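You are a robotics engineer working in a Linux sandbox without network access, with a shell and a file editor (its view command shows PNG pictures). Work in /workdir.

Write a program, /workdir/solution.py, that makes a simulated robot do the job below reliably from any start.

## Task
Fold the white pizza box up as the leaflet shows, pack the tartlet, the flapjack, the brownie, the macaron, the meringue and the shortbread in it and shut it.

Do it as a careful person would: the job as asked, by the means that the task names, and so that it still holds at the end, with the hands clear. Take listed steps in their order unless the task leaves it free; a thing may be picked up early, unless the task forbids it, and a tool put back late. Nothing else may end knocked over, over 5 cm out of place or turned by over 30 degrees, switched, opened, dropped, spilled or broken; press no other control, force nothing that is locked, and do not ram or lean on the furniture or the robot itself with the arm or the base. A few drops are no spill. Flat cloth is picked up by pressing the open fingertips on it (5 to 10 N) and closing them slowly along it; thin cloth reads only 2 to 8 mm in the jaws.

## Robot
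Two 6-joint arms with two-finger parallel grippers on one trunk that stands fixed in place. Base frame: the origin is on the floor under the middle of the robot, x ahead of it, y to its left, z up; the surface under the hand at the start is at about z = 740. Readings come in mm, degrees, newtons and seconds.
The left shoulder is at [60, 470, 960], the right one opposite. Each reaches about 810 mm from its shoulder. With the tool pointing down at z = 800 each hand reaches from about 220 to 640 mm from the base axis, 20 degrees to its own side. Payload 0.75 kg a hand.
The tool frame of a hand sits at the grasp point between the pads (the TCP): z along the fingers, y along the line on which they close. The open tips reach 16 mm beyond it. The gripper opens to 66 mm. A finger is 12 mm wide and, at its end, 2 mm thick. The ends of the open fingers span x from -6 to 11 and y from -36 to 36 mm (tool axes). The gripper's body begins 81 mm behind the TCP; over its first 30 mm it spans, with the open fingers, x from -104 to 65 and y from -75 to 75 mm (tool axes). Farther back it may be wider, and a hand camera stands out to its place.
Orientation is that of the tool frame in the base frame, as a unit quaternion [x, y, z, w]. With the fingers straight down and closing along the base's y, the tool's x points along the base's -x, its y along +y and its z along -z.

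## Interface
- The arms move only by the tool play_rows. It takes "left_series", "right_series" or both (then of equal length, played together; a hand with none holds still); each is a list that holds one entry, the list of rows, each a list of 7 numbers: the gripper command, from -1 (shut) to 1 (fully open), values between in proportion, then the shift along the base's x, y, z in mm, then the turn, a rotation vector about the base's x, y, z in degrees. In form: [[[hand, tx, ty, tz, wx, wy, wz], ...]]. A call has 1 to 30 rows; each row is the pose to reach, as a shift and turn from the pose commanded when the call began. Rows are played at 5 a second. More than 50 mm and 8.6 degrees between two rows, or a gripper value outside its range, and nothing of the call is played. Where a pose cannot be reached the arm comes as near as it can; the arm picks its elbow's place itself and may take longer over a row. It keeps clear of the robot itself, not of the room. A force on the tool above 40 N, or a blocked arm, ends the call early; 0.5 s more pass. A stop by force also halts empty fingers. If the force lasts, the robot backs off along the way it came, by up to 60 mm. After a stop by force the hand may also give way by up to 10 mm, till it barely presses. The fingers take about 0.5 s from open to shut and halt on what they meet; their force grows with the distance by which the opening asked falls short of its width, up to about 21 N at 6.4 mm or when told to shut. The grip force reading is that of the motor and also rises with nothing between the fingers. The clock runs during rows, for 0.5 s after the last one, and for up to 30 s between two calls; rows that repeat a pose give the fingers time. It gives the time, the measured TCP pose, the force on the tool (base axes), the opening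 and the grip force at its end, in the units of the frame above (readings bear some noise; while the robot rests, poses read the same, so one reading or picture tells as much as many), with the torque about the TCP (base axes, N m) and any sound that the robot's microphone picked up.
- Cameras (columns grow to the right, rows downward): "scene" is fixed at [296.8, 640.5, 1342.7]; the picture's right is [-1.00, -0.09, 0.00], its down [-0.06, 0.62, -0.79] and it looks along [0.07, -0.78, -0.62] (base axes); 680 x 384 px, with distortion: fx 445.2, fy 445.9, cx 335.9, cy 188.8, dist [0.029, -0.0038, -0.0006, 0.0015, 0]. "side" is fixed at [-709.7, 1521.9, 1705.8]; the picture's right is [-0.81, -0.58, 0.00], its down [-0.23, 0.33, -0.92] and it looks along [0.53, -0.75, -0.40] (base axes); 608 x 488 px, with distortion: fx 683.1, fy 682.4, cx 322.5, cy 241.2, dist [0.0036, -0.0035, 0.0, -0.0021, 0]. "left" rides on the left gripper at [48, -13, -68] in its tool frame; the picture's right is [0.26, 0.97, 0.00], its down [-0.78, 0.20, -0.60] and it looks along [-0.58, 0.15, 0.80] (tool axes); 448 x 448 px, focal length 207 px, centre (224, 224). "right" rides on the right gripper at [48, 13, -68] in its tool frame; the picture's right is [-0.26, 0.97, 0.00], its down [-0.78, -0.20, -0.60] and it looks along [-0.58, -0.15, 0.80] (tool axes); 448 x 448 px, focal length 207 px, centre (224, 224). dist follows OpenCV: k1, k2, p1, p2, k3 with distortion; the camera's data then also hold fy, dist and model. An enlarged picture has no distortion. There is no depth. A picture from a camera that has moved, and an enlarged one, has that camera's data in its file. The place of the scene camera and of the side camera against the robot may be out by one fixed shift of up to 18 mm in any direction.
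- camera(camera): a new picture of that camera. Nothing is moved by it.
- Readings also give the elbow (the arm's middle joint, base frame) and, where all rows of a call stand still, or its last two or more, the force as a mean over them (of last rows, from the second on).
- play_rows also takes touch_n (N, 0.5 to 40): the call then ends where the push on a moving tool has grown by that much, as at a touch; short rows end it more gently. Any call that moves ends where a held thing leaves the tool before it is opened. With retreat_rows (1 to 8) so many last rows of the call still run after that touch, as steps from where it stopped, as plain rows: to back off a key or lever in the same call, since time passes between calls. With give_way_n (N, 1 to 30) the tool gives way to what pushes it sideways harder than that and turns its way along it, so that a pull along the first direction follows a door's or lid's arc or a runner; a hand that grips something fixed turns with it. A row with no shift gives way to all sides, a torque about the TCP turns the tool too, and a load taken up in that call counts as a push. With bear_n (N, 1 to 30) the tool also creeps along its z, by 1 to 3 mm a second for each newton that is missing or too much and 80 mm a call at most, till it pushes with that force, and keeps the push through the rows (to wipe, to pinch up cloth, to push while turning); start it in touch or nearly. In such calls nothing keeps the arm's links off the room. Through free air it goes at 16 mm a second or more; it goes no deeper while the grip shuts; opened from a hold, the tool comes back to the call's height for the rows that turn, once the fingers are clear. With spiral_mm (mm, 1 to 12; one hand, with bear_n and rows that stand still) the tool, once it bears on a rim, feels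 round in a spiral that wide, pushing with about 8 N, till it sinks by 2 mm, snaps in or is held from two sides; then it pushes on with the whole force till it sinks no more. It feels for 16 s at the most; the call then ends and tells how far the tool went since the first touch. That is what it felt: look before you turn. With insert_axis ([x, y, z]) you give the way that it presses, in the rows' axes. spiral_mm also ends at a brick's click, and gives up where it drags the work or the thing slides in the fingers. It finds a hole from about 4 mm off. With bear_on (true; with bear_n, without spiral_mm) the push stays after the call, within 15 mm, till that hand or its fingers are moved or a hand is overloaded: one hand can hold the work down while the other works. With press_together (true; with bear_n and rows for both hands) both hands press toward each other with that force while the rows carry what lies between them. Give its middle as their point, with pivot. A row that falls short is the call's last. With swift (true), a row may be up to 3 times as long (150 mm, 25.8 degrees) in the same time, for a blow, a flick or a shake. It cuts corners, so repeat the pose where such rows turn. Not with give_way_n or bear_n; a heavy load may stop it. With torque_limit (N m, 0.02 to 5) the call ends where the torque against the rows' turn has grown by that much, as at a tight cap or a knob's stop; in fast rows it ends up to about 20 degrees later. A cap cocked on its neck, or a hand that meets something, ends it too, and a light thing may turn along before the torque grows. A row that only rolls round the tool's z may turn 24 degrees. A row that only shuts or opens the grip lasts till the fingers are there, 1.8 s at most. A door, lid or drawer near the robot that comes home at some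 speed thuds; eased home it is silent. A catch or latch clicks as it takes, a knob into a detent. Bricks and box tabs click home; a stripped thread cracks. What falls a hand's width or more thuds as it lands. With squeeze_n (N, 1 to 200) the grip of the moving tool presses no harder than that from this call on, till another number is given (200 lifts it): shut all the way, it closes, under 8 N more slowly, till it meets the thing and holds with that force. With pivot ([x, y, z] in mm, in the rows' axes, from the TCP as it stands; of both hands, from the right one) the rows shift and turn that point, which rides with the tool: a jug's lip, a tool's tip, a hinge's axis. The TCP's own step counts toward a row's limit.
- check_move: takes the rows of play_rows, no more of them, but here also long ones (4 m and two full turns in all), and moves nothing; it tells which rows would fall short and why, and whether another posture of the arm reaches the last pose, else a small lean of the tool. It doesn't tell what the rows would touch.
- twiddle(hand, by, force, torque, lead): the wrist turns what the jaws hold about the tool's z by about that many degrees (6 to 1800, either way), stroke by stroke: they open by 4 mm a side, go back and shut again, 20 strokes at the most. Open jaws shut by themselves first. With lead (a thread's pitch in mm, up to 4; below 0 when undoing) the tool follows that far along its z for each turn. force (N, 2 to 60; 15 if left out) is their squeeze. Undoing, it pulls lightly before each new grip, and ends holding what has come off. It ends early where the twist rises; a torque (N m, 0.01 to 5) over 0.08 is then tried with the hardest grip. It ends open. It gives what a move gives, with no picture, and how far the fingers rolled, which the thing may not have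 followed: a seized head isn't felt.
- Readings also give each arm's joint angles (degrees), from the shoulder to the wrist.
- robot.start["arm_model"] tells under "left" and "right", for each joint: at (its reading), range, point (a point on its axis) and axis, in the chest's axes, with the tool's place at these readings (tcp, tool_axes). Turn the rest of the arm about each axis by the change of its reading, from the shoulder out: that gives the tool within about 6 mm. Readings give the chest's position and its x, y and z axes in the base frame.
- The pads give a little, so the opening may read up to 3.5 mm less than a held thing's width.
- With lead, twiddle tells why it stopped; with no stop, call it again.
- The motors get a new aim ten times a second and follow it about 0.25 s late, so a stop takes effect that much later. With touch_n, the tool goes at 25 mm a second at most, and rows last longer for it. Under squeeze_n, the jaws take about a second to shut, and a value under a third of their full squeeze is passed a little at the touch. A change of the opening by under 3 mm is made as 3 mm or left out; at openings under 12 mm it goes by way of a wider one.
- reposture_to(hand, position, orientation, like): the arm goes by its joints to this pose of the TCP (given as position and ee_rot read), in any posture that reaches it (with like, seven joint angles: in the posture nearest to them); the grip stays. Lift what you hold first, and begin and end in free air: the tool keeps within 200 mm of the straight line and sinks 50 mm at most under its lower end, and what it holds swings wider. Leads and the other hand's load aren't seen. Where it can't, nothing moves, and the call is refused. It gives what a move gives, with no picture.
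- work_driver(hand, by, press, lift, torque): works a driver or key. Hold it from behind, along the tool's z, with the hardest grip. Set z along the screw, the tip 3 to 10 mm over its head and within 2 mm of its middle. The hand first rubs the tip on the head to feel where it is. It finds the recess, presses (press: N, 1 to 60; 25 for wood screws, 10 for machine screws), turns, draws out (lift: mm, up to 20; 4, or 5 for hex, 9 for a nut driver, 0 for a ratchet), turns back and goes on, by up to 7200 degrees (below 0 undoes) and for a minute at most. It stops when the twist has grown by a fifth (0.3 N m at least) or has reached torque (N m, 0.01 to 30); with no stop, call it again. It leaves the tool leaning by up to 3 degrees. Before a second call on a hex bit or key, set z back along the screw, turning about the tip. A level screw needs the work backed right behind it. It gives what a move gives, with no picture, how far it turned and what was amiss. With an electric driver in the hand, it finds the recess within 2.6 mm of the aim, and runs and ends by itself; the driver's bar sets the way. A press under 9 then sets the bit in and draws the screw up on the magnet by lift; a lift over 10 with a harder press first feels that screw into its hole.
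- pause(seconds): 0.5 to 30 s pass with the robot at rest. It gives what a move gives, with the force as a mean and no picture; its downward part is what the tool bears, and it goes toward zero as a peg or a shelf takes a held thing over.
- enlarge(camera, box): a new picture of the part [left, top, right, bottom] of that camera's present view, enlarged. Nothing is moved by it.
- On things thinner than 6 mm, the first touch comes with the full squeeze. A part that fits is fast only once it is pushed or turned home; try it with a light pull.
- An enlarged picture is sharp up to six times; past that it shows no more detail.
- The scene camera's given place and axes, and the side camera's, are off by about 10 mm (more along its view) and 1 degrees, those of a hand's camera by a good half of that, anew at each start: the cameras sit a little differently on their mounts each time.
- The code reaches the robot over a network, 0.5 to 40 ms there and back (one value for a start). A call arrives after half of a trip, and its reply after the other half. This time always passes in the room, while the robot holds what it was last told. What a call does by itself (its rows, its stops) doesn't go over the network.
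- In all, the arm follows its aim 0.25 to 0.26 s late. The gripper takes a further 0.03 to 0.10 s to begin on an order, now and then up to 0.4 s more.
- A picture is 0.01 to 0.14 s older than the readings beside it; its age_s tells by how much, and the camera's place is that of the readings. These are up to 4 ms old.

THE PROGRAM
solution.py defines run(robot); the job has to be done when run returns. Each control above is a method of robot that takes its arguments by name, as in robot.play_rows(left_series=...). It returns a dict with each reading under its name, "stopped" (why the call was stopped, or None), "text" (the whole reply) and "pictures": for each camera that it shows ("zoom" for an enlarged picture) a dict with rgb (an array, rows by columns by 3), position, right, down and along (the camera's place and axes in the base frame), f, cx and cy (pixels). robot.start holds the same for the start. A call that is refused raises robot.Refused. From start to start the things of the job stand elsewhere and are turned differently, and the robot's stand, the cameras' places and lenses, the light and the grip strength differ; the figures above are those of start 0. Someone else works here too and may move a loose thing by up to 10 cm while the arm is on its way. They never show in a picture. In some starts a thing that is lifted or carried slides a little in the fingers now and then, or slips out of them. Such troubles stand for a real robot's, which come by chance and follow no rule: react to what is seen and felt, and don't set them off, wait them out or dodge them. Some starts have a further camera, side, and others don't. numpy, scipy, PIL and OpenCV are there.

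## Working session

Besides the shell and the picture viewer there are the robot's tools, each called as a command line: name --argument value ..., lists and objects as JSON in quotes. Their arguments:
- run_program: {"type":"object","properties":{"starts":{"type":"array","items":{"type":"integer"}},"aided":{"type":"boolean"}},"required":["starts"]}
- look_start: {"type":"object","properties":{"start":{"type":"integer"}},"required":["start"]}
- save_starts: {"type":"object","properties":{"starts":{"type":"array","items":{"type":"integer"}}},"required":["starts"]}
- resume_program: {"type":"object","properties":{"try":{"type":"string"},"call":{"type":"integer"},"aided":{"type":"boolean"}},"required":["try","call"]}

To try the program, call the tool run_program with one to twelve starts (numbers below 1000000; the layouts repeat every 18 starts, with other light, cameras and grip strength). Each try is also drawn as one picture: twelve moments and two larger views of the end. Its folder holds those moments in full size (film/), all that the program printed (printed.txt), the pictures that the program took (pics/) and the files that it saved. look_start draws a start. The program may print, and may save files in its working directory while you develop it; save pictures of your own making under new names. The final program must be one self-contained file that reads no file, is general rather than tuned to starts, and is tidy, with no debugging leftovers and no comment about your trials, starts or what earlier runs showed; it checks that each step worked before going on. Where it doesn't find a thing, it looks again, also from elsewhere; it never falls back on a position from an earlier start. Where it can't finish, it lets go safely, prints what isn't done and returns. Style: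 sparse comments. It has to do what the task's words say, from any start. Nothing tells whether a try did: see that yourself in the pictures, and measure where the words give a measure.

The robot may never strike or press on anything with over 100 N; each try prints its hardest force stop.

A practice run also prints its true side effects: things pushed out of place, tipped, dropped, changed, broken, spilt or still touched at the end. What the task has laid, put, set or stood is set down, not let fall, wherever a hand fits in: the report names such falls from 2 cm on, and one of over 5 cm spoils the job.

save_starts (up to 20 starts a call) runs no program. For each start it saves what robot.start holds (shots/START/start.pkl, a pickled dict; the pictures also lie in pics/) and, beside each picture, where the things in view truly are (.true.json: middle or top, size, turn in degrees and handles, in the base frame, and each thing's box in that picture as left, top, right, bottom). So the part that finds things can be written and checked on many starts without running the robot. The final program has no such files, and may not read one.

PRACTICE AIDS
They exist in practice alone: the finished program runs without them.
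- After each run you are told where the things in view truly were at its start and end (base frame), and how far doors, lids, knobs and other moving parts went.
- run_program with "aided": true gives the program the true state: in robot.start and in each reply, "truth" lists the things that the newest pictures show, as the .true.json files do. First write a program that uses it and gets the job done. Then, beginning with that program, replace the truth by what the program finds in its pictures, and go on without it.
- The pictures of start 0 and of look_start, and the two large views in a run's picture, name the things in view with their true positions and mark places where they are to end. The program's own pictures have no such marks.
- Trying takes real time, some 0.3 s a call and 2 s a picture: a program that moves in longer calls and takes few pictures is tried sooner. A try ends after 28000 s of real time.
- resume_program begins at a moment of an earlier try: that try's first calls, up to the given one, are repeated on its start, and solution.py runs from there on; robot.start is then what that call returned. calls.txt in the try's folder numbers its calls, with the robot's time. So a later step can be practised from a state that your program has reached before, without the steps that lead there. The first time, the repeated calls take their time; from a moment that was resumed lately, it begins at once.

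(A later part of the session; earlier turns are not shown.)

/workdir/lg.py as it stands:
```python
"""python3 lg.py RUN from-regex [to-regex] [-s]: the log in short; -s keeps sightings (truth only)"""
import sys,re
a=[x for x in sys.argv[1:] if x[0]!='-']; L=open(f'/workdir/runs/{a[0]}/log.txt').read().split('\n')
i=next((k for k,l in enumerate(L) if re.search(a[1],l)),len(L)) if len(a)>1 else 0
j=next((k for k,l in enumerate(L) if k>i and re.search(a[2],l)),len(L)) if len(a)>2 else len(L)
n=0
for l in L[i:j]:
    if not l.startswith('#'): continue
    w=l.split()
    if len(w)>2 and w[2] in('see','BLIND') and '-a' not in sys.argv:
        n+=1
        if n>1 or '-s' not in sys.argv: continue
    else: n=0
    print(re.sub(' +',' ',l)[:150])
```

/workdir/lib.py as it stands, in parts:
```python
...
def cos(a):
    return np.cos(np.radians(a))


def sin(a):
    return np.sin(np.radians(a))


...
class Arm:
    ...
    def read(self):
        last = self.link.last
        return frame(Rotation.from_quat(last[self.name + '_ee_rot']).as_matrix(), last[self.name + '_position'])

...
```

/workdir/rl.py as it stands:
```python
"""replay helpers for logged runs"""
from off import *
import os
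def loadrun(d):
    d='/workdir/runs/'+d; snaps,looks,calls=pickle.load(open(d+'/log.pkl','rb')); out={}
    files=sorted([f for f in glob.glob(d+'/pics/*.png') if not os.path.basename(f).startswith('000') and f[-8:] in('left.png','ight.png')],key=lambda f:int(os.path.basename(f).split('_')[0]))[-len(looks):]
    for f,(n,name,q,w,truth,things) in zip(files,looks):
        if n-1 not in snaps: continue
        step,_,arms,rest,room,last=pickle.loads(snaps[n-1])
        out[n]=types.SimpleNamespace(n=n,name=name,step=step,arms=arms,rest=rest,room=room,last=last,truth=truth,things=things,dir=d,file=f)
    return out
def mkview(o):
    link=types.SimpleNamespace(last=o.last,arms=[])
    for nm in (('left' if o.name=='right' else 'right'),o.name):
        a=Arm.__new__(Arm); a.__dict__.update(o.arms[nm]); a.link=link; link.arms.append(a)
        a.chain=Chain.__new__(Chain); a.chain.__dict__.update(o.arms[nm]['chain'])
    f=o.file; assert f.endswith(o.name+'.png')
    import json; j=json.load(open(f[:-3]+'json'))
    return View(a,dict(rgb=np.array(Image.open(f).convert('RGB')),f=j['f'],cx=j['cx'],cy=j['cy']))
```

```bash
cd /workdir; uptime; ps aux --sort=-%cpu | head -5 | cut -c1-200; for s in 118 110 153 154 146 148 150 151 155 158 160 147; do echo $s $(grep '==' runs/104_start$s/log.txt | awk '{print $NF}' | tr '\n' ' ') $(stat -c %y runs/104_start$s/log.pkl | cut -c12-16); done
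```

```text
 22:51:11 up 19:59,  0 users,  load average: 0.05, 0.03, 0.06
USER       PID %CPU %MEM    VSZ   RSS TTY      STAT START   TIME COMMAND
root     16278  0.6  0.0      0     0 ?        I    20:26   0:51 [kdamond.0]
root         1  0.4  0.3  67348 15264 ?        S<Ll 02:51   4:55 /process_api --firecracker-init --addr 0.0.0.0:2024 --max-ws-buffer-size 32768 --block-local-connections --log-vsock-port 5002 --contro
root     16900  0.0  0.0      0     0 ?        I    21:34   0:01 [kworker/1:2-virtio_vsock]
118 20:46 20:48 21:05 21:14 21:19 STEPS[D.step][1]) 21:54
110 20:46 20:48 20:56 21:04 21:09 21:20 21:26 21:31 21:34
153 20:46 20:48 20:58 21:06 21:10 21:21 21:26 21:31 21:34
154 20:46 20:48 21:07 21:16 21:26 STEPS[D.step][1]) 22:47
146 20:46 20:48 20:56 21:04 21:09 21:20 21:23 21:27 21:32
148 20:47 20:49 20:57 21:05 21:11 21:21 21:26 21:31 21:34
150 20:46 20:48 20:56 21:05 21:12 21:25 21:28 21:33 21:35
151 20:46 20:48 20:56 21:05 21:09 21:19 21:21 21:26 21:30
155 20:46 20:48 20:58 21:07 21:11 21:23 21:28 21:34 21:36
158 20:47 20:49 20:56 21:04 21:11 21:21 21:23 21:28 21:31
160 20:47 20:49 20:58 21:06 21:14 21:25 21:27 21:33 21:37
147 20:47 20:49 20:57 21:05 21:09 21:19 21:21 21:27 21:31
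```

```bash
cd /workdir && python3 lg.py 104_start118 '== crease' | cut -c1-170 | head -120
```

```text
#745 1054s == crease the wings and the flap 21:19
#746 1057s MOVE [ 311. -177. 157.] -> [ 240. -177. 157.] [240. -90. 192.] grip [-103. 55. 30.]
#757 1077s MOVE [275. -99. 179.] -> [257. -94. 185.] [240. -90. 192.] grip [-103. 55. 30.]
#767 1092s MOVE [276. -85. 179.] -> [258. -87. 185.] [240. -90. 192.] grip [-103. 55. 30.]
#777 1107s MOVE [275. -78. 179.] -> [257. -84. 185.] [240. -90. 192.] grip [-103. 55. 30.]
#787 1123s MOVE [275. -81. 179.] -> [257. -85. 185.] [240. -90. 192.] grip [-103. 0. 30.]
#801 1144s feel far wing level -2.3 skew 0.0
#810 1156s bite far wing tilt 15 w 8.4 x -28.8 extra 9
#815 1162s MOVE [288. -84. 179.] -> [264. -87. 185.] [240. -90. 192.] grip [-103. 55. 30.]
#825 1178s MOVE [275. -77. 179.] -> [257. -84. 186.] [240. -90. 192.] grip [-103. 55. 30.]
#835 1194s MOVE [276. -80. 179.] -> [258. -85. 185.] [240. -90. 192.] grip [-103. 0. 30.]
#845 1209s MOVE [276. -87. 179.] -> [258. -88. 186.] [240. -90. 192.] grip [-103. 0. 30.]
#855 1225s MOVE [278. -87. 180.] -> [259. -89. 186.] [240. -90. 192.] grip [-103. -55. 30.]
#869 1246s feel far wing level -2.0 skew 1.0
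#882 1263s bite far wing tilt 25 w 50.0 x -52.1 extra 10
#887 1270s MOVE [294. -87. 175.] -> [267. -89. 184.] [240. -90. 192.] grip [-103. 55. 30.]
#897 1286s MOVE [276. -86. 179.] -> [258. -88. 185.] [240. -90. 192.] grip [-103. 55. 30.]
#907 1302s MOVE [275. -82. 179.] -> [258. -86. 185.] [240. -90. 192.] grip [-103. 0. 30.]
#917 1317s MOVE [275. -87. 180.] -> [258. -88. 186.] [240. -90. 192.] grip [-103. -55. 30.]
#927 1334s MOVE [279. -90. 181.] -> [ 290. -155. 181.] [ 300. -220. 181.] grip [ 0. -10. 2.8]
#939 1354s feel far wing level -1.5 skew -0.2
#946 1363s SHORT right hand out of reach, approached as far as the arm can: row 3 (row 3: the arm can't take that pose from this posture; short by 9.0
#949 1368s bite far wing tilt 48 w 32.8 x -24.8 extra 5
#950 1370s SHORT right hand out of reach, approached as far as the arm can: row 7 (row 7: the arm can't take that pose from this posture; short by 5.0
#955 1376s MOVE [ 293. -207. 179.] -> [ 267. -149. 186.] [240. -90. 192.] grip [-103. 55. 30.]
#966 1393s MOVE [ 279. -115. 182.] -> [ 260. -103. 187.] [240. -90. 192.] grip [-103. 55. 30.]
#976 1407s MOVE [ 270. -102. 179.] -> [255. -96. 185.] [240. -90. 192.] grip [-103. 55. 30.]
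#986 1422s MOVE [275. -91. 179.] -> [257. -90. 185.] [240. -90. 192.] grip [-103. 55. 30.]
#996 1438s MOVE [276. -88. 179.] -> [258. -89. 185.] [240. -90. 192.] grip [-103. 0. 30.]
#1010 1460s feel far wing level -2.1 skew 0.6
#1020 1474s bite far wing tilt 48 w 2.2 x -15.3 extra 3
#1025 1481s MOVE [281. -87. 180.] -> [260. -89. 186.] [240. -90. 192.] grip [-103. 55. 30.]
#1034 1496s MOVE [276. -87. 179.] -> [258. -89. 185.] [240. -90. 192.] grip [-103. 0. 30.]
#1044 1512s MOVE [279. -86. 181.] -> [259. -88. 186.] [240. -90. 192.] grip [-103. -55. 30.]
#1054 1528s MOVE [274. -83. 182.] -> [257. -87. 187.] [240. -90. 192.] grip [-103. -55. 30.]
#1064 1543s MOVE [276. -83. 183.] -> [ 278. -117. 183.] [ 280. -150. 183.] grip [-35. -10. 2.8]
#1078 1562s SHORT right hand out of reach, approached as far as the arm can: row 1 (row 1: the arm can't take that pose from this posture; short by 9.
#1079 1563s STOP row 2 (right hand): the force on the tool passed its limit 
#1096 1589s overbend far wing top 168 168
#1107 1601s feel flap level -1.9 skew 0.3
#1120 1618s bite flap tilt 25 w 48.6 x -17.7 extra 6
#1135 1639s bite flap tilt 38 w 34.6 x -12.0 extra 8
#1140 1646s MOVE [ 281. -126. 181.] -> [ 301. -218. 187.] [ 320. -310. 192.] grip [-103. 0. 30.]
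#1155 1668s feel flap level -0.2 skew 0.2
#1166 1684s bite flap tilt 38 w 2.6 x -13.2 extra 3
#1181 1709s overbend flap top 128 128
#1184 1711s MOVE [ 322. -301. 191.] -> [ 311. -246. 195.] [ 300. -190. 198.] grip [-103. 0. 30.]
#1199 1733s feel near wing level -2.2 skew 1.8
#1206 1743s bite near wing tilt 3 w 27.2 x -14.3 extra 14
#1214 1754s feel near wing level -2.3 skew 1.5
#1223 1765s bite near wing tilt 9 w 25.6 x -10.8 extra 13
#1236 1780s feel near wing level -1.8 skew 0.2
#1244 1790s bite near wing tilt 9 w 30.8 x -8.7 extra 14
#1252 1801s feel near wing level -1.8 skew 0.2
#1261 1812s bite near wing tilt 9 w 27.2 x -6.5 extra 14
#1274 1832s feel near wing level -2.4 skew 1.2
#1282 1842s bite near wing tilt 9 w 37.0 x -16.8 extra 12
#1290 1855s feel near wing level -2.3 skew 1.0
#1299 1865s bite near wing tilt 9 w 33.8 x -12.0 extra 14
#1311 1879s feel near wing level -2.2 skew 0.5
#1320 1890s bite near wing tilt 9 w 36.4 x -10.1 extra 10
#1328 1901s feel near wing level -2.0 skew 0.2
#1338 1913s bite near wing tilt 15 w 29.6 x -8.9 extra 14
#1349 1927s feel near wing level -2.1 skew 0.9
#1358 1937s bite near wing tilt 9 w 35.8 x -11.3 extra 13
#1366 1948s feel near wing level -1.9 skew 0.6
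#1374 1959s bite near wing tilt 9 w 35.2 x -14.7 extra 14
#1386 1973s feel near wing level -2.4 skew 0.9
#1395 1984s bite near wing tilt 9 w 34.8 x -10.9 extra 14
#1405 1996s feel near wing level -2.3 skew 0.7
#1415 2008s bite near wing tilt 15 w 23.8 x -4.6 extra 14
#1427 2022s feel near wing level -2.3 skew 1.4
#1434 2031s bite near wing tilt 3 w 40.4 x -13.9 extra 12
#1443 2042s feel near wing level -2.3 skew 1.6
#1450 2051s bite near wing tilt 3 w 42.8 x -17.6 extra 13
#1459 2063s feel near wing level -1.9 skew 0.3
#1467 2073s bite near wing tilt 9 w 35.6 x -17.9 extra 13
#1477 2087s feel near wing level -1.9 skew 1.1
#1486 2098s bite near wing tilt 9 w 40.8 x -18.7 extra 11
#1499 2116s feel near wing level -2.5 skew 0.5
#1509 2128s bite near wing tilt 15 w 21.6 x -7.0 extra 12
#1518 2143s feel near wing level -2.5 skew 1.1
#1527 2152s bite near wing tilt 9 w 32.4 x -8.6 extra 11
#1532 2158s MOVE [ 329. -172. 197.] -> [ 315. -171. 197.] [ 300. -170. 197.] grip [-103. 0. 30.]
#1547 2182s feel near wing level -2.3 skew 0.8
#1555 2192s bite near wing tilt 9 w 36.0 x -10.6 extra 12
#1565 2205s feel near wing level -2.1 skew 2.2
#1573 2214s bite near wing tilt 9 w 26.4 x -16.4 extra 14
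#1578 2220s EXC Traceback (most recent call last):
```

```bash
cd /workdir && python3 lg.py 104_start148 '== crease' -a | cut -c1-200 | grep -v 'take\|set_down' | head -90
```

```text
#561 802s == crease the wings and the flap 21:11
#566 810s see r 361 -149 178 d4 0.89/150
#570 815s feel far wing level 0.8 skew 0.0
#582 829s bite far wing tilt 21 w 0.0 x -34.6 extra 13
#587 836s see r 363 -149 179 d2 0.91/153 fwi 9(5)
#592 841s feel far wing level 0.9 skew 0.2
#604 857s bite far wing tilt 25 w 48.2 x -52.0 extra 11
#609 863s see r 355 -149 179 d8 0.89/178 fwi 16(20)
#619 880s bite far wing tilt 48 w 33.0 x -30.4 extra 4
#624 886s see r 354 -145 178 d4 0.87/147 fwi 50(50)
#633 901s bite far wing tilt 48 w 2.8 x -22.5 extra 6
#638 908s see r 355 -145 177 d1 0.85/128 fwi 77(76)
#649 928s overbend far wing top 168 168
#652 930s see r 354 -146 177 d2 0.83/129* fwi 101(100)
#655 934s see r 354 -147 177 d1 0.83/72*
#660 940s feel flap level 0.5 skew 0.3
#672 957s bite flap tilt 25 w 48.3 x -14.5 extra 5
#677 962s see r 356 -144 176 d4 0.91/105 flap 15(16)
#687 978s bite flap tilt 38 w 35.9 x -5.3 extra 5
#692 984s see r 359 -133 175 d11 0.90/103 flap 26(28)?
#701 998s bite flap tilt 38 w 28.5 x -2.2 extra 6
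#706 1005s see r 360 -126 175 d7 0.86/84 flap 39(40)
#715 1019s bite flap tilt 38 w 2.2 x -6.0 extra 5
#720 1026s see r 361 -125 175 d2 0.83/65* flap 70(69)
#731 1045s overbend flap top 128 128
#734 1047s see r 361 -125 175 d1 0.82/58* flap 75(74)
#734 1047s MOVE [ 361. -125. 175.] -> [ 380. -128. 180.] [ 400. -130. 186.] grip [-103. 0. 30.]
#744 1062s see r 401 -127 185 d3 0.74/163*
#748 1068s feel near wing level 0.6 skew -0.2
#761 1086s bite near wing tilt 25 w 48.2 x -14.3 extra 4
#766 1092s see r 402 -127 185 d1 0.75/182* nwi 17(16)?
#775 1107s bite near wing tilt 48 w 35.2 x -4.2 extra 3
#780 1114s see r 405 -125 186 d3 0.78/158* nwi 40(35)
#790 1130s bite near wing tilt 48 w 11.8 x -3.5 extra 4
#795 1137s see r 403 -126 185 d2 0.74/142* nwi 63(58)
#806 1158s overbend near wing top 168 168
#809 1160s see r 404 -126 187 d1 0.72/170* nwi 101(63)
#809 1160s == raise the back wall and the lid 21:21
#813 1165s see r 403 -130 187 d4 0.81/52*
#826 1193s lift_by_flap 
#829 1196s see r 405 -127 187 d3 0.76/113* back 6(-0) lid -1(4)
#837 1224s push_upright 
#844 1234s see l 406 -127 187 d2 0.73/223* back 15(-0)? lid 29(12)?
#849 1243s BLIND r 406 -124 188 d3 0.55/35* back 25(39)? lid 31(12)? fbea 84(88)
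#853 1247s see r 403 -124 187 d5 0.73/151* back 28(39)? lid 27(12)? fbea 87(88)
#865 1270s BLIND r 405 -123 188 d2 0.59/37* back 24(25)? lid 24(9)? fbea 102(97)
#869 1274s see r 404 -120 189 d4 0.80/150* back 24(25) lid 7(9)? fbea 97(97)
#873 1279s BLIND r 405 -120 188 d1 0.47/165* back 25(25) lid 9(9) nbea 91(90)
#877 1284s see r 403 -119 188 d1 0.84/150* back 24(25) lid 8(9) nbea 84(90)
#889 1306s BLIND r 407 -117 186 d5 0.49/173* nbea 99(97)
#893 1310s see r 406 -117 187 d4 0.82/147* lid 5(10) nbea 99(97)
#896 1314s see r 405 -111 187 d5 0.81/227* back 15(20) lid 14(10)
#909 1348s push_upright 
#916 1359s see l 409 -119 187 d8 0.73/218* back 26(20)? lid 15(13)?
#916 1359s == pack the pastries 21:26
#917 1363s MOVE [ 409. -119. 187.] -> [ 354. -110. 183.] [ 300. -100. 180.] grip [-103. 0. 30.]
#930 1385s see l 305 -100 180 d5 0.74/196* back 27(39) lid 13(13)?
#941 1407s BLIND l 298 -88 180 d15 0.72/32* back 30(39)? lid 23(13)?
#960 1435s BLIND l 310 -97 180 d5 0.00/0* back 28(39) lid 14(13)?
#979 1462s BLIND l 304 -79 180 d21 0.66/18* back 27(39) lid 13(13)?
#996 1486s BLIND l 303 -82 179 d18 0.66/25* back 27(39) lid 13(13)?
#1012 1508s BLIND l 301 -86 182 d15 0.39/23* back 27(39) lid 13(13)?
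#1031 1534s BLIND l 300 -84 180 d17 0.69/10* back 28(39) lid 13(13)?
#1044 1548s check_packed {'sh': ([-9, -12, -270], [-0.0, 13.0, 11.0, -88.0]), 'ta': ([-47, 31, -180], [0.0, 11.0, 12.0, -175.0]), 'fl': ([22, 53, -88]
#1044 1548s == shut the lid 21:31
#1048 1552s see l 305 -101 180 d0 0.80/195* back 27(39) lid 13(13)
#1060 1574s lower 
#1063 1577s see l 310 -101 180 d4 0.90/169 lid 67(67)
#1066 1580s see l 312 -99 180 d3 0.74/182* lid 78(75)
#1069 1584s see l 311 -101 179 d2 0.92/168 lid 69(70)
#1082 1600s tuck [ -0.1 -149.3 94.2]
#1088 1618s press_home 
#1092 1623s see l 313 -100 179 d2 0.84/180* lid 94(58) flap 87(59)
#1094 1628s end {'nfea': 89.9, 'rim': 82.8, 'front': 89.5, 'inner': 96.3, 'nwa': 88.7, 'ffea': 89.6, 'nbea': 97.1, 'back': 54.9, 'lid': 55.8, 'nwi': 1
```

```bash
cd /workdir && cat ov.py | head -50; cat p/d_see.py
```

```text
"""python3 ov.py RUN:CALL ... overlays with the true angles, pose refitted"""
from rl import *
ims=[]; runs={}
for a in sys.argv[1:]:
    d,n=a.split(':'); R=runs.get(d) or loadrun(d); runs[d]=R; o=R[min(R,key=lambda k:abs(k-int(n)))]; v=mkview(o)
    ang={**o.rest['angles'],**o.truth}; s=Sighting(v,o.rest['pose'],ang,{},(6,2)); print(a,'%.2f'%s.agreement(),{n:(int(f),int(c)) for n,f,c in zip(NAMES,s.fits,s.seen) if c>3})
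    ims.append(draw(s,1.5 if len(sys.argv)<6 else 1.15))
sheet(ims,2 if len(ims)<5 else 3)


# ---------------------------------------------------------------- pictures

FINGER = np.array([(5.1, 0, 0), (-5.1, 0, 0), (5.1, 2.2, 0), (-5.1, 2.2, 0), (15.5, 6, -54), (17, 20, -54),
                   (26, 8, -66), (26, 45, -66), (-29, 8, -70), (-29, 22, -70), (-22, 8, -88), (15, 8, -88),
                   (-22, 45, -88), (15, 45, -88)])
BEAM, BEAM_HEIGHTS = 172, (800, 835)    # the front of the beam that carries the arms
BINS = 16


def camera_pose(picture):
    axes = np.array([picture['right'], picture['down'], picture['along']]).T
    return frame(Rotation.from_matrix(axes).as_matrix(), picture['position'])


def sample(image, uv):
    flat = np.float32(uv).reshape(-1, uv.shape[-2], 2)
    return cv2.remap(image, flat, None, cv2.INTER_LINEAR, borderMode=cv2.BORDER_REPLICATE).reshape(uv.shape[:-1])


class View:
    """A hand camera's picture with the arm's joints at that moment."""

    def __init__(self, arm, picture):
        self.arm, self.joints, self.width = arm, arm.joints, arm.width
        self.balls = [ball for other in arm.link.arms if other is not arm for ball in other.balls]
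        self.rgb, self.f = picture['rgb'], picture['f']
        self.centre = np.array([picture['cx'], picture['cy']]) - .5
        self.log = cv2.GaussianBlur(np.log(np.float32(self.rgb) @ np.float32([.1, .35, .55]) + 10), (0, 0), .8)
        self.hide_robot()
        self.cast = np.median(chroma(self.rgb[:len(self.rgb) // 2:4, ::4]).reshape(-1, 2), 0)

    @property
    def pose(self):
        return self.arm.pose_at(self.joints) @ self.arm.mount

    def hide_robot(self, margin=5):
        camera, (rows, columns) = self.pose, self.log.shape
        rays = self.rays(np.indices((columns, rows)).T.reshape(-1, 2), camera)
        slope = (rays[:, 0] / np.maximum(-rays[:, 2], 1e-3)).reshape(rows, columns)
        beam = camera[0, 3] + np.minimum(*(slope * max(camera[2, 3] - z, 0) for z in BEAM_HEIGHTS)) < BEAM + 12 + margin
        mask = np.ones((rows, columns), np.uint8)
        mask[3:-3, 3:-3] = beam[3:-3, 3:-3]
        rays = np.float32(rays / np.linalg.norm(rays, axis=1)[:, None]).reshape(rows, columns, 3)
        for *centre, radius in self.balls:
            way = centre - camera[:3, 3]
            mask |= rays @ np.float32(way) > np.sqrt(max(way @ way - radius ** 2, 1))
        fingers = np.zeros_like(mask)
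        for side in (1, -1):
            for part in (FINGER[:6], FINGER[[0, 1, 2, 3, 4, 5, 8, 9]], FINGER[4:]):
                uv = self.project((part + (0, self.width / 2, 0)) * (1, side, 1), self.arm.mount)
                cv2.fillConvexPoly(fingers, cv2.convexHull(np.int32(np.clip(uv, -3000, 3000))), 1)
        self.hidden = np.float32(mask | cv2.dilate(fingers, np.ones((2 * margin + 1,) * 2, np.uint8)))

    def project(self, points, camera):
        local = (points - camera[:3, 3]) @ camera[:3, :3]
        return self.f * local[..., :2] / np.maximum(local[..., 2:], 1e-3) + self.centre

    def rays(self, uv, camera):
        return np.c_[(uv - self.centre) / self.f, np.ones(len(uv))] @ camera[:3, :3].T

    def normals(self, points, ways, camera):
        uv = self.project(points, camera)
        along = self.project(points + ways, camera) - uv
        length = np.linalg.norm(along, axis=1) + 1e-9
        return uv, np.c_[along[:, 1], -along[:, 0]] / length[:, None], length

    def from_above(self, corner, size, scale, height, camera=None):
        """The picture laid on a level plane (rows along x), and where it is seen."""
        grid = np.stack(np.meshgrid(*[c + (np.arange(n) + .5) * scale for c, n in zip(corner, size)],
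                                    [height], indexing='ij'), -1)[:, :, 0]
        uv = np.float32(np.clip(self.project(grid, self.pose if camera is None else camera), -9, 999))
        return cv2.remap(self.rgb, uv, None, cv2.INTER_LINEAR), sample(self.hidden, uv) < .1

    def find_edges(self, uv, normals, reach, image=None, either=False):
        """How far along each normal the nearest strong step from light to dark (or either way) lies, and its strength."""
        k = np.arange(-reach - 1, reach + 1.1, .5)
        path = uv[:, None] + k[:, None] * normals[:, None]
        profile = sample(self.log if image is None else image, path)
        fall, k = profile[:, :-2] - profile[:, 2:], k[1:-1]
        fall = np.where(np.reshape(either, (-1, 1)), abs(fall), fall)
        if image is None:
            fall *= sample(self.hidden, path[:, 1:-1]) < .5
        best = (np.minimum(fall, .25) * np.exp(-.5 * (k / reach) ** 2) + .05 * fall).argmax(1)
        n = np.arange(len(uv))
        for _ in range(4):
            i = np.clip(best, 1, len(k) - 2)
            a, b, c = fall[n, i - 1], fall[n, i], fall[n, i + 1]
            best = i + (c > b) - (a > b)
        return k[i] + .25 * np.clip((a - c) / np.minimum(a - 2 * b + c, -1e-6), -1, 1), b

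    def edge_maps(self, spread):
        gx, gy = (cv2.Sobel(self.log, cv2.CV_32F, *d) / 8 for d in ((1, 0), (0, 1)))
        kernel, maps = cv2.getStructuringElement(cv2.MORPH_ELLIPSE, (2 * spread + 1,) * 2), []
        for a in np.arange(BINS) * 360 / BINS:
            fall = np.float32(-gx * cos(a) - gy * sin(a) - abs(gy * cos(a) - gx * sin(a)))
            fall = np.clip(fall * 5.5 - .1, 0, 1) * (1 - self.hidden)
            maps.append((cv2.GaussianBlur(cv2.dilate(fall, kernel), (0, 0), .5 * spread) - .3) * (1 - self.hidden))
        return np.r_[maps, np.maximum(maps, np.roll(maps, BINS // 2, 0))]


def edge_support(maps, uv, normals, either):
    cell = np.clip(uv + .5, 0, np.array(maps.shape[:0:-1]) - 1).astype(int)
    way = np.round(heading(normals.T) * BINS / 360).astype(int) % BINS
    return maps[way + BINS * either, cell[..., 1], cell[..., 0]]


def stacked(angles, pose):
    return np.array(list(panel_frames(angles, on_table(pose)).values()))


def edge_points(frames, index):
    own = frames[EDGE_PANEL[index]]
    return np.einsum('nij,nj->ni', own[:, :3, :3], EDGE_POINT[index]) + own[:, :3, 3]


def visible_edges(view, camera, frames, panels):
    """The edge points that should show: index, pixel, normal away from the white face, whether the far side
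    may also be the lighter one, and how surely they show (most against the table, least against other card)."""
    index = np.flatnonzero(np.isin(EDGE_PANEL, [NAMES.index(name) for name in panels]))
    points = edge_points(frames, index)
    ways = np.einsum('nij,nj->ni', frames[EDGE_PANEL[index], :3, :3], EDGE_WAY[index])
    uv, normals, length = view.normals(points, ways, camera)
    depth = (points - camera[:3, 3]) @ camera[:3, 2]
    keep = (depth > 20) & (length > .25) & (sample(view.hidden, np.clip(uv, -9, 999)[None])[0] < .1)
    over_table = (points[:, 2] < TABLE + 60) & (points[:, 0] > BEAM + 70)
    index, uv, normals, depth, length, over_table = (a[keep] for a in (index, uv, normals, depth, length, over_table))
    rays = view.rays(np.concatenate([uv + k * normals for k in (-.5, .5, -1.5, 1.5)]), camera)
    hits, faces, up = (a.reshape(4, -1) for a in cast(frames, camera[:3, 3], rays))
    hits = np.minimum(hits, 1e4)
    own, n = np.int8(faces[1] & (~faces[0] | (hits[1] < hits[0]))), np.arange(len(index))
    jump = abs(hits[0] - hits[1]) > 8
    keep = faces[own, n] & (jump | ~faces[1 - own, n] & ~EDGE_CREASE[index])
    keep &= (abs(hits[:2] - depth).min(0) < 2 + .015 * depth) & (hits[:2].min(0) > .95 * depth - 3)
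    on_card, outline = faces[3 - own, n], hits[3 - own, n] == 1e4
    keep &= ~EDGE_CREASE[index] | on_card | outline
    either = on_card | outline & ~(over_table & (up[own, n] > .8))
    trust = np.where(outline, 1, np.where(on_card, .3, .55)) * np.minimum(length, 1)
    return index[keep], uv[keep], (normals * (1 - 2 * own)[:, None])[keep], either[keep], trust[keep]


def robust_step(residuals, x, spread, scale, origin=0):
    """Some reweighted Gauss-Newton steps with a prior; gives x, the residuals and the information matrix."""
    prior = np.diag(1 / spread ** 2)
    e = residuals(x)
    J = np.stack([(residuals(x + h) - e) / .01 for h in np.eye(len(x)) * .01], 1)
    for k in range(3):
        s = max(scale / (2 + k), .7)
        w = 1 / (1 + (e / s) ** 2) ** 2 / s ** 2 / 3
        information = J.T @ (J * w[:, None]) + prior
        d = np.linalg.solve(information, J.T @ (w * e) + prior @ (x - origin))
        x, e = x - d, e - J @ d
    return x, e, information


class Sighting:
    """The box's edges fitted to one view. doubts: the creases to be measured, with how far each may be off."""

    def __init__(self, view, pose, angles, doubts, pose_doubt, camera_doubt=(1, .3), reaches=(6, 4, 3, 2), search=True):
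        self.view, self.pose, self.angles = view, np.array(pose, float), dict(angles)
        self.camera = view.pose
        if search:
            loose, maps = [name for name, d in doubts.items() if d > 4], view.edge_maps(2)
            if pose_doubt[0] > 12:
                self.search_pose(view.edge_maps(4), loose, pose_doubt)
            self.search_pose(maps, loose, np.minimum(pose_doubt, (8, 3)))
            for _ in range(2):
                for name in NAMES:
                    if doubts.get(name, 0) > 2:
                        self.search_angle(maps, name, angles[name], doubts)
                self.refine(doubts, pose_doubt, camera_doubt, reaches)
                if self.agreement() > .92:
                    break
        else:
            self.refine(doubts, pose_doubt, camera_doubt, reaches)

    def search_pose(self, maps, loose, doubt):
        panels = [name for name in NAMES if not hangs_on(name, loose)]
        frames = stacked(self.angles, self.pose)
        index, _, normals, either, trust = visible_edges(self.view, self.camera, frames, panels)
        if len(index) < 10:
            return
        thin = slice(None, None, len(index) // 200 + 1)
        points, normals, either, trust = edge_points(frames, index[thin]), normals[thin], either[thin], trust[thin]
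        pivot = np.r_[points[:, :2].mean(0), 0]
        steps = np.arange(-2.5 * doubt[0], 2.5 * doubt[0] + .1, max(1.5, doubt[0] / 6))
        moves = np.stack(np.meshgrid(steps, steps, [0]), -1).reshape(-1, 3)
        best = -np.inf
        for turn in np.arange(-2.5 * doubt[1], 2.5 * doubt[1] + .1, max(1, doubt[1] / 3)):
            T = about(pivot, Z * turn)
            uv = self.view.project(apply(T, points) + moves[:, None], self.camera)
            score = edge_support(maps, uv, normals, either) @ trust
            score -= (moves ** 2).sum(1) / doubt[0] ** 2 + (turn / doubt[1]) ** 2
            if score.max() > best:
                best = score.max()
                found = np.r_[(apply(T, (*self.pose[:2], 0)) + moves[score.argmax()])[:2], self.pose[2] + turn]
        self.pose = found

    def search_angle(self, maps, name, guess, doubts):
        later = [n for n, d in doubts.items() if d > 4 and n != name and hangs_on(n, [name])]
        panels = [n for n in NAMES if hangs_on(n, [name]) and not hangs_on(n, later)]
        doubt = doubts[name]
        span = np.clip(guess + np.array([-2.5, 2.5]) * doubt, -50 if 'ear' in name else -2, 150)
        tries = np.arange(span[0], span[1] + 1, 1.2 if name in ('back', 'lid') else 2.5)
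        scores = []
        for angle in tries:
            frames = stacked({**self.angles, name: angle}, self.pose)
            _, *edges, trust = visible_edges(self.view, self.camera, frames, panels)
            scores.append(edge_support(maps, *edges) @ trust - ((angle - guess) / doubt) ** 2)
        self.angles[name] = tries[np.argmax(scores)]

    def refine(self, doubts, pose_doubt, camera_doubt, reaches):
        view, free = self.view, list(doubts)
        spread = np.r_[np.repeat(camera_doubt, 3), pose_doubt[0], pose_doubt[0], pose_doubt[1], [doubts[n] for n in free]]
        x = origin = np.r_[np.zeros(6), self.pose, [self.angles.get(n, 0) for n in free]]

        def state(x):
            return nudge(view.pose, x[:6]), stacked({**self.angles, **dict(zip(free, x[9:]))}, x[6:9])

        def residuals(x):
            camera, frames = state(x)
            return (((view.project(edge_points(frames, index), camera) * normals).sum(1) - target) * weight)[good]

        self.fits, self.seen, self.doubt = np.zeros(len(NAMES)), np.zeros(len(NAMES)), dict(doubts)
        self.covariance = np.diag(spread ** 2)
        for reach in reaches:
            index, uv, normals, either, trust = visible_edges(view, *state(x), NAMES)
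            if len(index) < 10:
                return
            along, strength = view.find_edges(uv, normals, reach, either=either)
            good, target, weight = strength > .045, (uv * normals).sum(1) + along, np.sqrt(trust)
            x, e, information = robust_step(residuals, x, spread, reach, origin)
        self.camera, self.pose, self.covariance = state(x)[0], x[6:9], np.linalg.inv(information)
        self.angles.update(zip(free, x[9:]))
        self.doubt = dict(zip(free, np.sqrt(np.diag(self.covariance)[9:])))
        good[good] = abs(e) < 1.3 * weight[good]
        self.seen, self.fits = (np.bincount(EDGE_PANEL[index], share, len(NAMES)) for share in (trust, trust * good))

    def agreement(self):
        return self.fits.sum() / (self.seen.sum() + 4)

    def score(self):
        return 2 * self.fits.sum() - self.seen.sum()


def find_blank(view):
    """Likely poses of the flat blank anywhere on the table: white inside its outline and dark around it."""
    corner, scale = np.array([-200, -1100]), 5
    rgb, seen = view.from_above(corner, (230, 340), scale, TABLE)
    light = np.log(np.float32(rgb).min(2) + 10)
    if seen[70:140].sum() < 500:
        return []
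    dark, white = np.percentile(light[70:140][seen[70:140]], (20, 90))
    light = np.float32(np.clip(4 * (light - dark) / (white - dark) - 2, -1, 1) * seen)
    grid = np.stack(np.meshgrid(*[np.arange(-70, 71) * scale] * 2, [0], indexing='ij'), -1)[:, :, 0]
    found = []
    for yaw in range(120, 241, 4):
        inside = np.uint8(panel_at((grid @ rot(Z * yaw))[..., :2] + (0, 95)) >= 0)
        template = np.float32(2.5 * inside - 1.5 * cv2.dilate(inside, np.ones((11, 11), np.uint8)))
        score = cv2.matchTemplate(light, template, cv2.TM_CCORR)
        for cell in np.argwhere(score == cv2.dilate(score, np.ones((15, 15), np.uint8))):
            found.append((score[tuple(cell)], *(corner + (cell + 70.5) * scale - 95 * ray(yaw + 90)), yaw))
    poses = []
    for pose in np.array(sorted(found, reverse=True))[:60, 1:]:
        if all(np.linalg.norm(pose[:2] - other[:2]) > 70 for other in poses):
            poses.append(pose)
    return poses[:3]
```

```bash
cd /workdir && python3 ov.py 104_start148:795 104_start148:809 104_start148:844 104_start148:1092
```

```text
104_start148:795 0.78 {'base': (9, 12), 'front': (20, 27), 'rim': (16, 20), 'inner': (0, 3), 'back': (4, 4), 'flap': (14, 14), 'near wall': (6, 8), 'near front ear': (2, 3), 'near back ear': (5, 6), 'near wing': (13, 14), 'far wall': (15, 17), 'far back ear': (6, 10), 'far wing': (10, 13)}
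104_start148:809 0.78 {'base': (6, 12), 'front': (17, 25), 'rim': (14, 19), 'inner': (0, 3), 'back': (11, 11), 'lid': (3, 3), 'flap': (16, 16), 'near wall': (5, 8), 'near front ear': (3, 4), 'near back ear': (5, 6), 'near wing': (15, 17), 'far wall': (16, 18), 'far back ear': (7, 10), 'far wing': (12, 13)}
104_start148:844 0.61 {'base': (34, 34), 'front': (45, 50), 'rim': (7, 11), 'inner': (7, 11), 'flap': (0, 38), 'near wall': (1, 5), 'near front ear': (0, 3), 'near back ear': (5, 6), 'near wing': (3, 9), 'far wall': (8, 8), 'far front ear': (3, 3), 'far back ear': (4, 6), 'far wing': (0, 5)}
104_start148:1092 0.60 {'base': (21, 21), 'front': (48, 50), 'rim': (11, 11), 'inner': (11, 11), 'back': (6, 9), 'lid': (9, 26), 'flap': (5, 52), 'near wall': (3, 5), 'near front ear': (0, 4), 'near back ear': (5, 5), 'far wall': (4, 5), 'far front ear': (3, 3), 'far back ear': (3, 4), 'far wing': (0, 7)}
```

View /workdir/v/m.png

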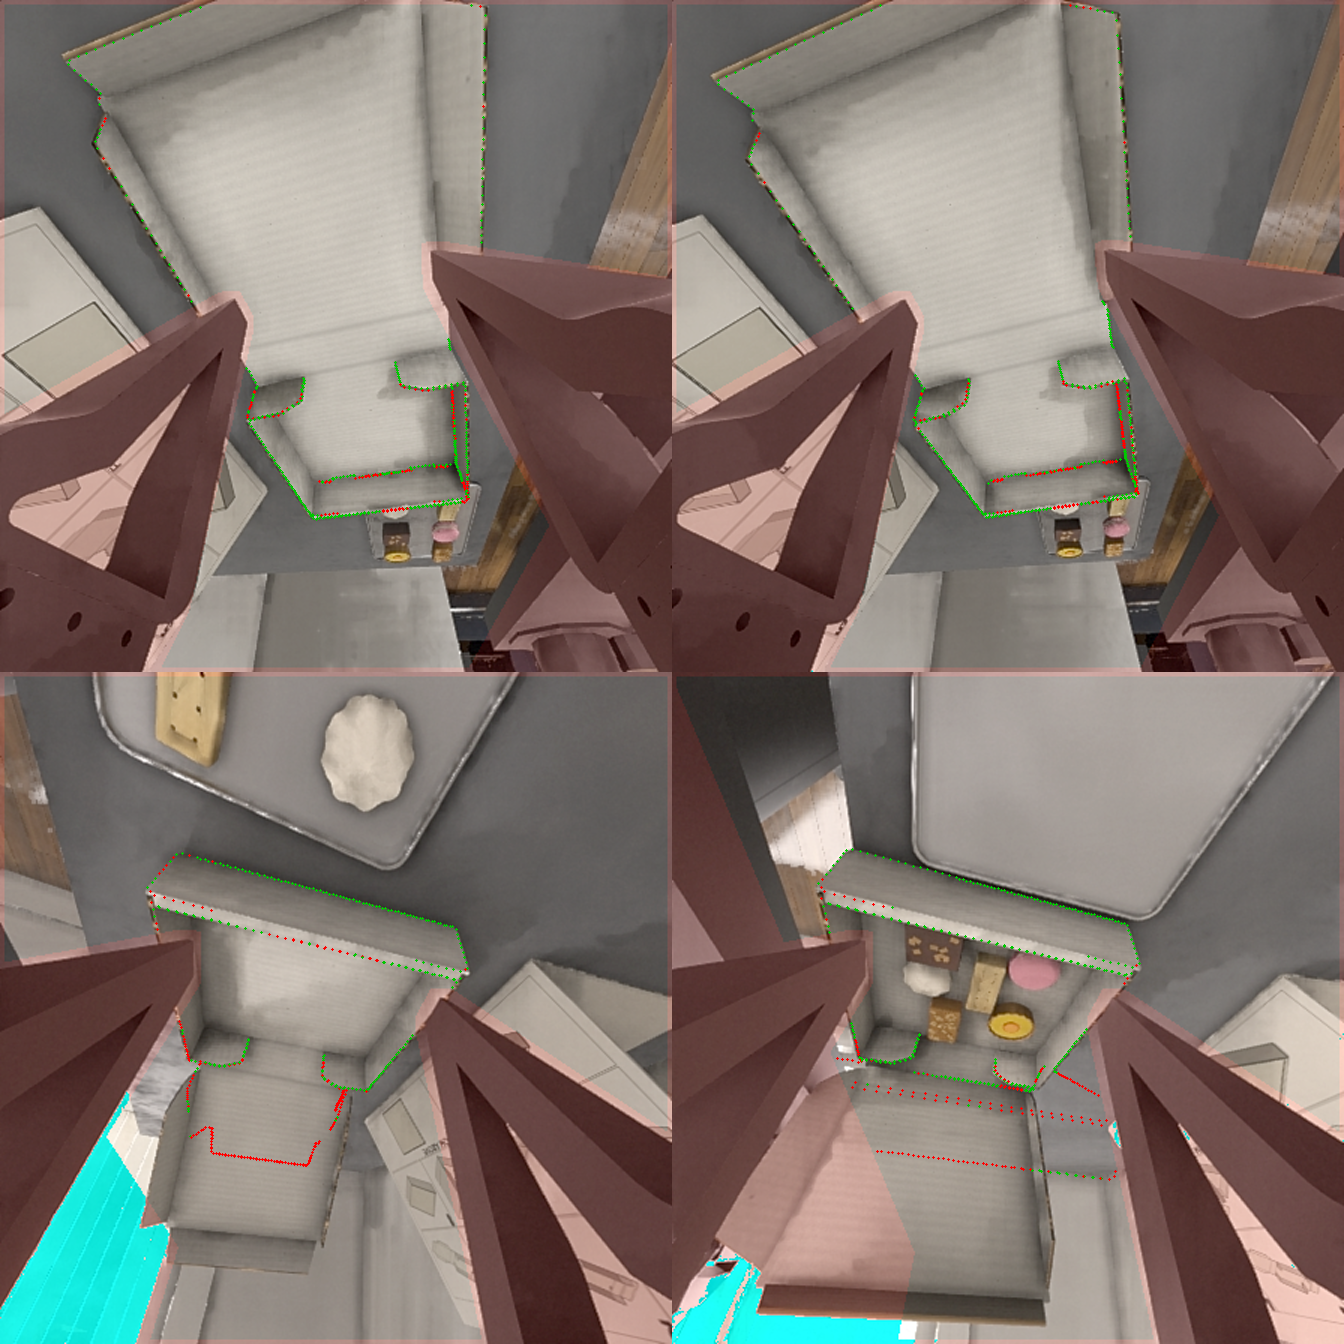

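```bash
cd /workdir && cat p/f_room.py; python3 - <<'E'
import re,glob,numpy as np
for f in sorted(glob.glob('runs/10[0134]_start*/log.txt')):
    pose=None; out=[]
    L=open(f).read().split('\n')
    first=True
    for i,l in enumerate(L):
        m=re.search(r'see r (\d+) (-?\d+) (\d+)',l)
        if m: pose=np.array(list(map(int,m.groups())))
        m=re.search(r'bite near wing tilt (-?\d+) w ([\d.]+) x (\S+) extra (\S+)',l)
        if m and int(m[1])<=25:
            a=np.radians(pose[2]); p=pose[:2]+np.array([[np.cos(a),-np.sin(a)],[np.sin(a),np.cos(a)]])@(98,257)
            out.append((p.round().astype(int).tolist(),int(m[1]),round(float(m[2])),m[4]))
    if out: print(f[5:17],out[0][0],out[-1][0],' '.join('%d/%d/%s'%o[1:] for o in out[:12]))
E
```

```text
# ---------------------------------------------------------------- the room on the table

HAND = np.array([(x, side * y, z) for x, y, z in
                 [(-8, 36, 0), (8, 36, 0), (-11, 46, -27), (11, 46, -27), (-12, 57, -54), (15, 57, -54), (0, 78, -66), (0, 78, -94),
                  (0, 78, -130), (45, 35, -68), (77, 30, -84), (77, 20, -130), (-107, 35, -106), (-107, 20, -155),
                  (-70, 70, -110), (35, 35, -230), (-35, 35, -230)] for side in (1, -1)])
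KEEP_OUT = 184, 842    # the robot keeps its hands in front of or above this corner of its beam


def carried(T, points):
    """The points in each of many frames."""
    return points @ np.swapaxes(T[..., :3, :3], -1, -2) + T[..., None, :3, 3]


def yielding(clearance, give):
    """For a limit that may be passed by a little where nothing else leaves room."""
    return np.clip(3.5 + 2 * clearance / give, clearance, clearance + give)


class Room:
    """What limits the hands and the box. Clearances are in mm, for arrays of points or poses."""

    def __init__(self, pose):
        blank, self.misread = apply(on_table(pose), EDGE_POINT), {'left': np.zeros(3), 'right': np.zeros(3)}
        self.edge, self.end = blank[:, 0].min(), blank[:, 1].min() - 110    # the table's near edge and right end
        self.foot, self.slant = pose[0] + 150, 0    # the leaflet: x at y = 0, and dx / dy
        self.left_end, self.right_end = 150, -1000
        self.tray, self.tray_size = shift(y=1000), 0

    def survey(self, views, pose):
        """Finds the leaflet's foot and the table's near edge, as straight steps in the views laid on the table."""
        corner, size, scale = np.array([BEAM, -720]), (200, 300), 3
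        cells = corner + (np.indices(size).transpose(1, 2, 0) + .5) * scale
        blank = panel_at((cells - pose[:2]) @ rot(Z * pose[2])[:2, :2]) >= 0
        free = cv2.erode(np.uint8(~blank), np.ones((5, 5), np.uint8))
        rises, changes, counts = np.zeros((3, *size), np.float32)
        for view in views:
            rgb, seen = view.from_above(corner, size, scale, TABLE)
            step = 2 * np.gradient(np.log(np.float32(rgb) + 10), axis=0)
            seen = cv2.erode(np.uint8(seen), np.ones((3, 3), np.uint8)) * free
            rises += np.clip(step.min(2), -.3, .3) * seen
            changes += np.clip(abs(step).max(2), 0, .2) * seen
            counts += seen
        (x, y), best = cells.transpose(2, 0, 1), [10, .06]
        reach = apply(on_table(pose), EDGE_POINT)[:, 0]
        self.foot, self.edge = reach.max(), min(reach.min(), BEAM)
        self.misread = {view.arm.name: np.minimum(view.arm.misread(frame(down(), (250, -150, 780))), 4) for view in views}
        for slant in np.arange(-.2, .21, .01):
            path = np.stack(np.broadcast_arrays(np.arange(size[1]), (x + slant * (y - pose[1]) - BEAM) / scale - .5), -1)
            seen = sample(counts, path)
            rise, change = (sample(total, path) / (seen + .3) for total in (rises, changes))
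            score = rise.sum(1) * (x[:, 0] > pose[0] + 120)
            k = score.argmax()
            if score[k] > best[0]:
                best[0], self.foot, self.slant = score[k], x[k, 0] - slant * pose[1] - 3, slant
                along = y[0, np.convolve(rise[k] > .15, np.ones(9), 'same') > 7]
                self.left_end = along.max(initial=-150) + 30
                self.right_end = min(along.min(initial=0) - 40, self.left_end - 485)
            score = change.sum(1) / ((seen > .5).sum(1) + 30) * (x[:, 0] < pose[0] - 90)
            if abs(slant) < .07 and score.max() > best[1]:
                best[1], self.edge = score.max(), min(x[score.argmax(), 0], pose[0] - 130)

    def set_tray(self, places):
        middle, size, yaw = cv2.minAreaRect(np.float32([p[:2] for p in places]))
        self.tray, self.tray_size = on_table((*middle, yaw)), np.array(size) / 2 + 47
        self.left_end = min([self.left_end] + [y - 60 for x, y, _ in places if x + 25 > self.foot + self.slant * y])

    def from_leaflet(self, points):
        x, y, z = np.moveaxis(points, -1, 0)
        before = self.foot + self.slant * y + .33 * (z - TABLE) - x
        return np.max([before, y - self.left_end, np.minimum(self.right_end - y, before + 110)], 0)

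    def from_beam(self, points):
        return (points[..., ::2] - KEEP_OUT).max(-1)

    def from_tray(self, points):
        x, y, z = np.moveaxis(apply(inv(self.tray), points), -1, 0)
        length, width = np.broadcast_to(self.tray_size, 2)
        return np.max([abs(x) - length, abs(y) - width, 3 * (z - 26)], 0)

    def margin(self, arm, T, plain=False):
        hand = carried(T, HAND)
        from_shoulder = np.linalg.norm((hand - arm.shoulder)[..., :2], axis=-1) - 110
        from_beam = self.from_beam(hand + self.misread[arm.name])
        return np.minimum(arm.slack(T, plain), np.min([self.from_leaflet(hand), from_beam, from_shoulder], (0, -1)))

    def work_margin(self, arm, T):
        """The margin, with the fingers also off the tray, and over the table where they press."""
        tips = carried(T, HAND[:4])
        over_table = np.maximum(tips[..., 0] - self.edge + 10, 10 * (tips[..., 2] - TABLE - 10))
        return np.minimum(self.margin(arm, T), np.minimum(over_table, self.from_tray(tips) - 5).min(-1))

    def box_margin(self, boxes, angles):
        index = np.flatnonzero(~EDGE_CREASE | (EDGE_PANEL == 0))[::14]
        points = carried(boxes, apply(shift(z=-TABLE), edge_points(stacked(angles, (0, 0, 0)), index)))
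        beam = np.maximum(self.from_beam(points) + 9, 3 * (BEAM_HEIGHTS[0] - points[..., 2]))
        free = np.min([yielding(self.from_leaflet(points), 30), yielding(points[..., 1] - self.end, 70),
                       self.from_tray(points), beam], (0, -1))
        weight = carried(boxes, np.array([(0, 0, 0), centre_of_mass(angles)]))
        return np.minimum(free, weight[..., 0].min(-1) - self.edge - 40)

    def vantage(self, arm, target, distance, lean=(0, 0), roll=0, aim=18, floor=TABLE + 70):
        """The free pose nearest to the wish from which the camera sees the target, aim degrees off the tool's axis.
        The lean is toward the shoulder and across."""
        bearing, best = heading(target - arm.shoulder), np.inf
        for more, across, farther in np.ndindex(9, 5, 4):
            more, across = 8 * (more - 4), 12 * (across - 2)
            R = rot(Z * bearing) @ rot((lean[1] + across, -lean[0] - more, 0)) @ down(-roll)
            sight = (distance + 50 * farther) * np.array([-sin(aim), 0, cos(aim)])
            T = frame(R, target - R @ (arm.mount[:3, 3] + sight))
            short = max(0, 25 - self.margin(arm, T, True)) + max(0, floor - carried(T, HAND)[:, 2].min())
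            cost = 3 * short + np.hypot(more, across) + 9 * farther + 4 * max(0, lean[0] + more - 36)
            if cost < best:
                best, pose = cost, T
        return shift(*ray(bearing) * min(0, arm.slack(pose) - 15)) @ pose
100_start110 [400, -426] [400, -426] 25/49/3
100_start111 [315, -379] [324, -376] 25/46/1 -3/40/14
100_start112 [325, -421] [325, -421] 25/45/5
100_start114 [297, -404] [297, -404] 25/48/2
100_start115 [310, -354] [310, -354] 25/44/0
100_start117 [320, -450] [336, -444] 9/27/14 23/0/14 23/0/14 15/21/14 9/30/10 15/28/11 23/0/14 9/34/14 23/0/14 9/13/10 23/0/14 9/27/13
100_start119 [313, -357] [313, -357] 25/46/3
100_start120 [298, -366] [298, -366] 25/44/7
100_start122 [312, -359] [312, -359] 25/44/0
100_start124 [301, -530] [301, -530] 25/44/2
100_start125 [314, -359] [327, -359] 25/47/5 -3/42/6
101_start110 [401, -424] [401, -424] 25/0/-1
101_start117 [330, -423] [334, -422] 15/5/14 21/36/8
101_start124 [310, -407] [319, -406] 3/44/2 15/15/14
101_start125 [317, -375] [317, -375] 25/0/12
101_start126 [337, -362] [337, -362] 21/40/6
101_start127 [305, -333] [305, -333] 25/0/14
101_start129 [335, -400] [338, -400] 21/16/13 -3/39/8
101_start130 [336, -395] [337, -394] -3/43/3 -3/41/6 25/49/8
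101_start132 [312, -559] [312, -559] 15/23/8
101_start133 [313, -352] [313, -352] 21/36/5
101_start137 [303, -325] [327, -322] 9/0/13 -3/43/-2 9/26/14 9/44/3 21/0/14 21/38/5 -3/44/4 25/37/7
103_start117 [338, -706] [340, -705] 9/27/4 9/34/8 9/35/11
103_start124 [293, -499] [290, -499] 15/25/14 -1/31/5
103_start125 [297, -364] [298, -365] 9/28/10 -1/37/4
103_start126 [353, -434] [354, -433] 15/23/13 25/46/3
103_start127 [299, -448] [299, -448] 25/46/1
103_start129 [316, -407] [319, -408] 15/30/9 15/25/13 25/45/7
103_start130 [347, -527] [348, -526] 15/27/9 15/29/11
103_start132 [293, -479] [293, -479] 25/46/2
103_start133 [325, -500] [325, -500] 25/49/3
103_start137 [323, -410] [324, -409] 9/29/14 9/41/10 9/32/14
104_start110 [392, -407] [392, -407] 25/48/3
104_start118 [280, -462] [284, -442] 3/27/14 9/26/13 9/31/14 9/27/14 9/37/12 9/34/14 9/36/10 15/30/14 9/36/13 9/35/14 9/35/14 15/24/14
104_start146 [390, -406] [392, -406] 9/43/10 25/46/3
104_start147 [326, -369] [326, -369] 25/47/3
104_start148 [326, -392] [326, -392] 25/48/4
104_start150 [309, -549] [309, -549] 25/46/0
104_start151 [314, -367] [318, -366] 21/22/14 25/47/6
104_start153 [330, -428] [330, -428] 25/44/3
104_start154 [288, -464] [300, -454] 9/25/14 15/12/14 15/19/14 15/11/14 -1/31/14 10/0/14 9/27/11 9/18/14 9/19/14 15/15/14 9/25/11 9/8/14
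104_start155 [303, -335] [303, -335] 25/45/0
104_start158 [316, -372] [316, -372] 25/46/2
104_start160 [319, -405] [319, -405] 25/45/5
```

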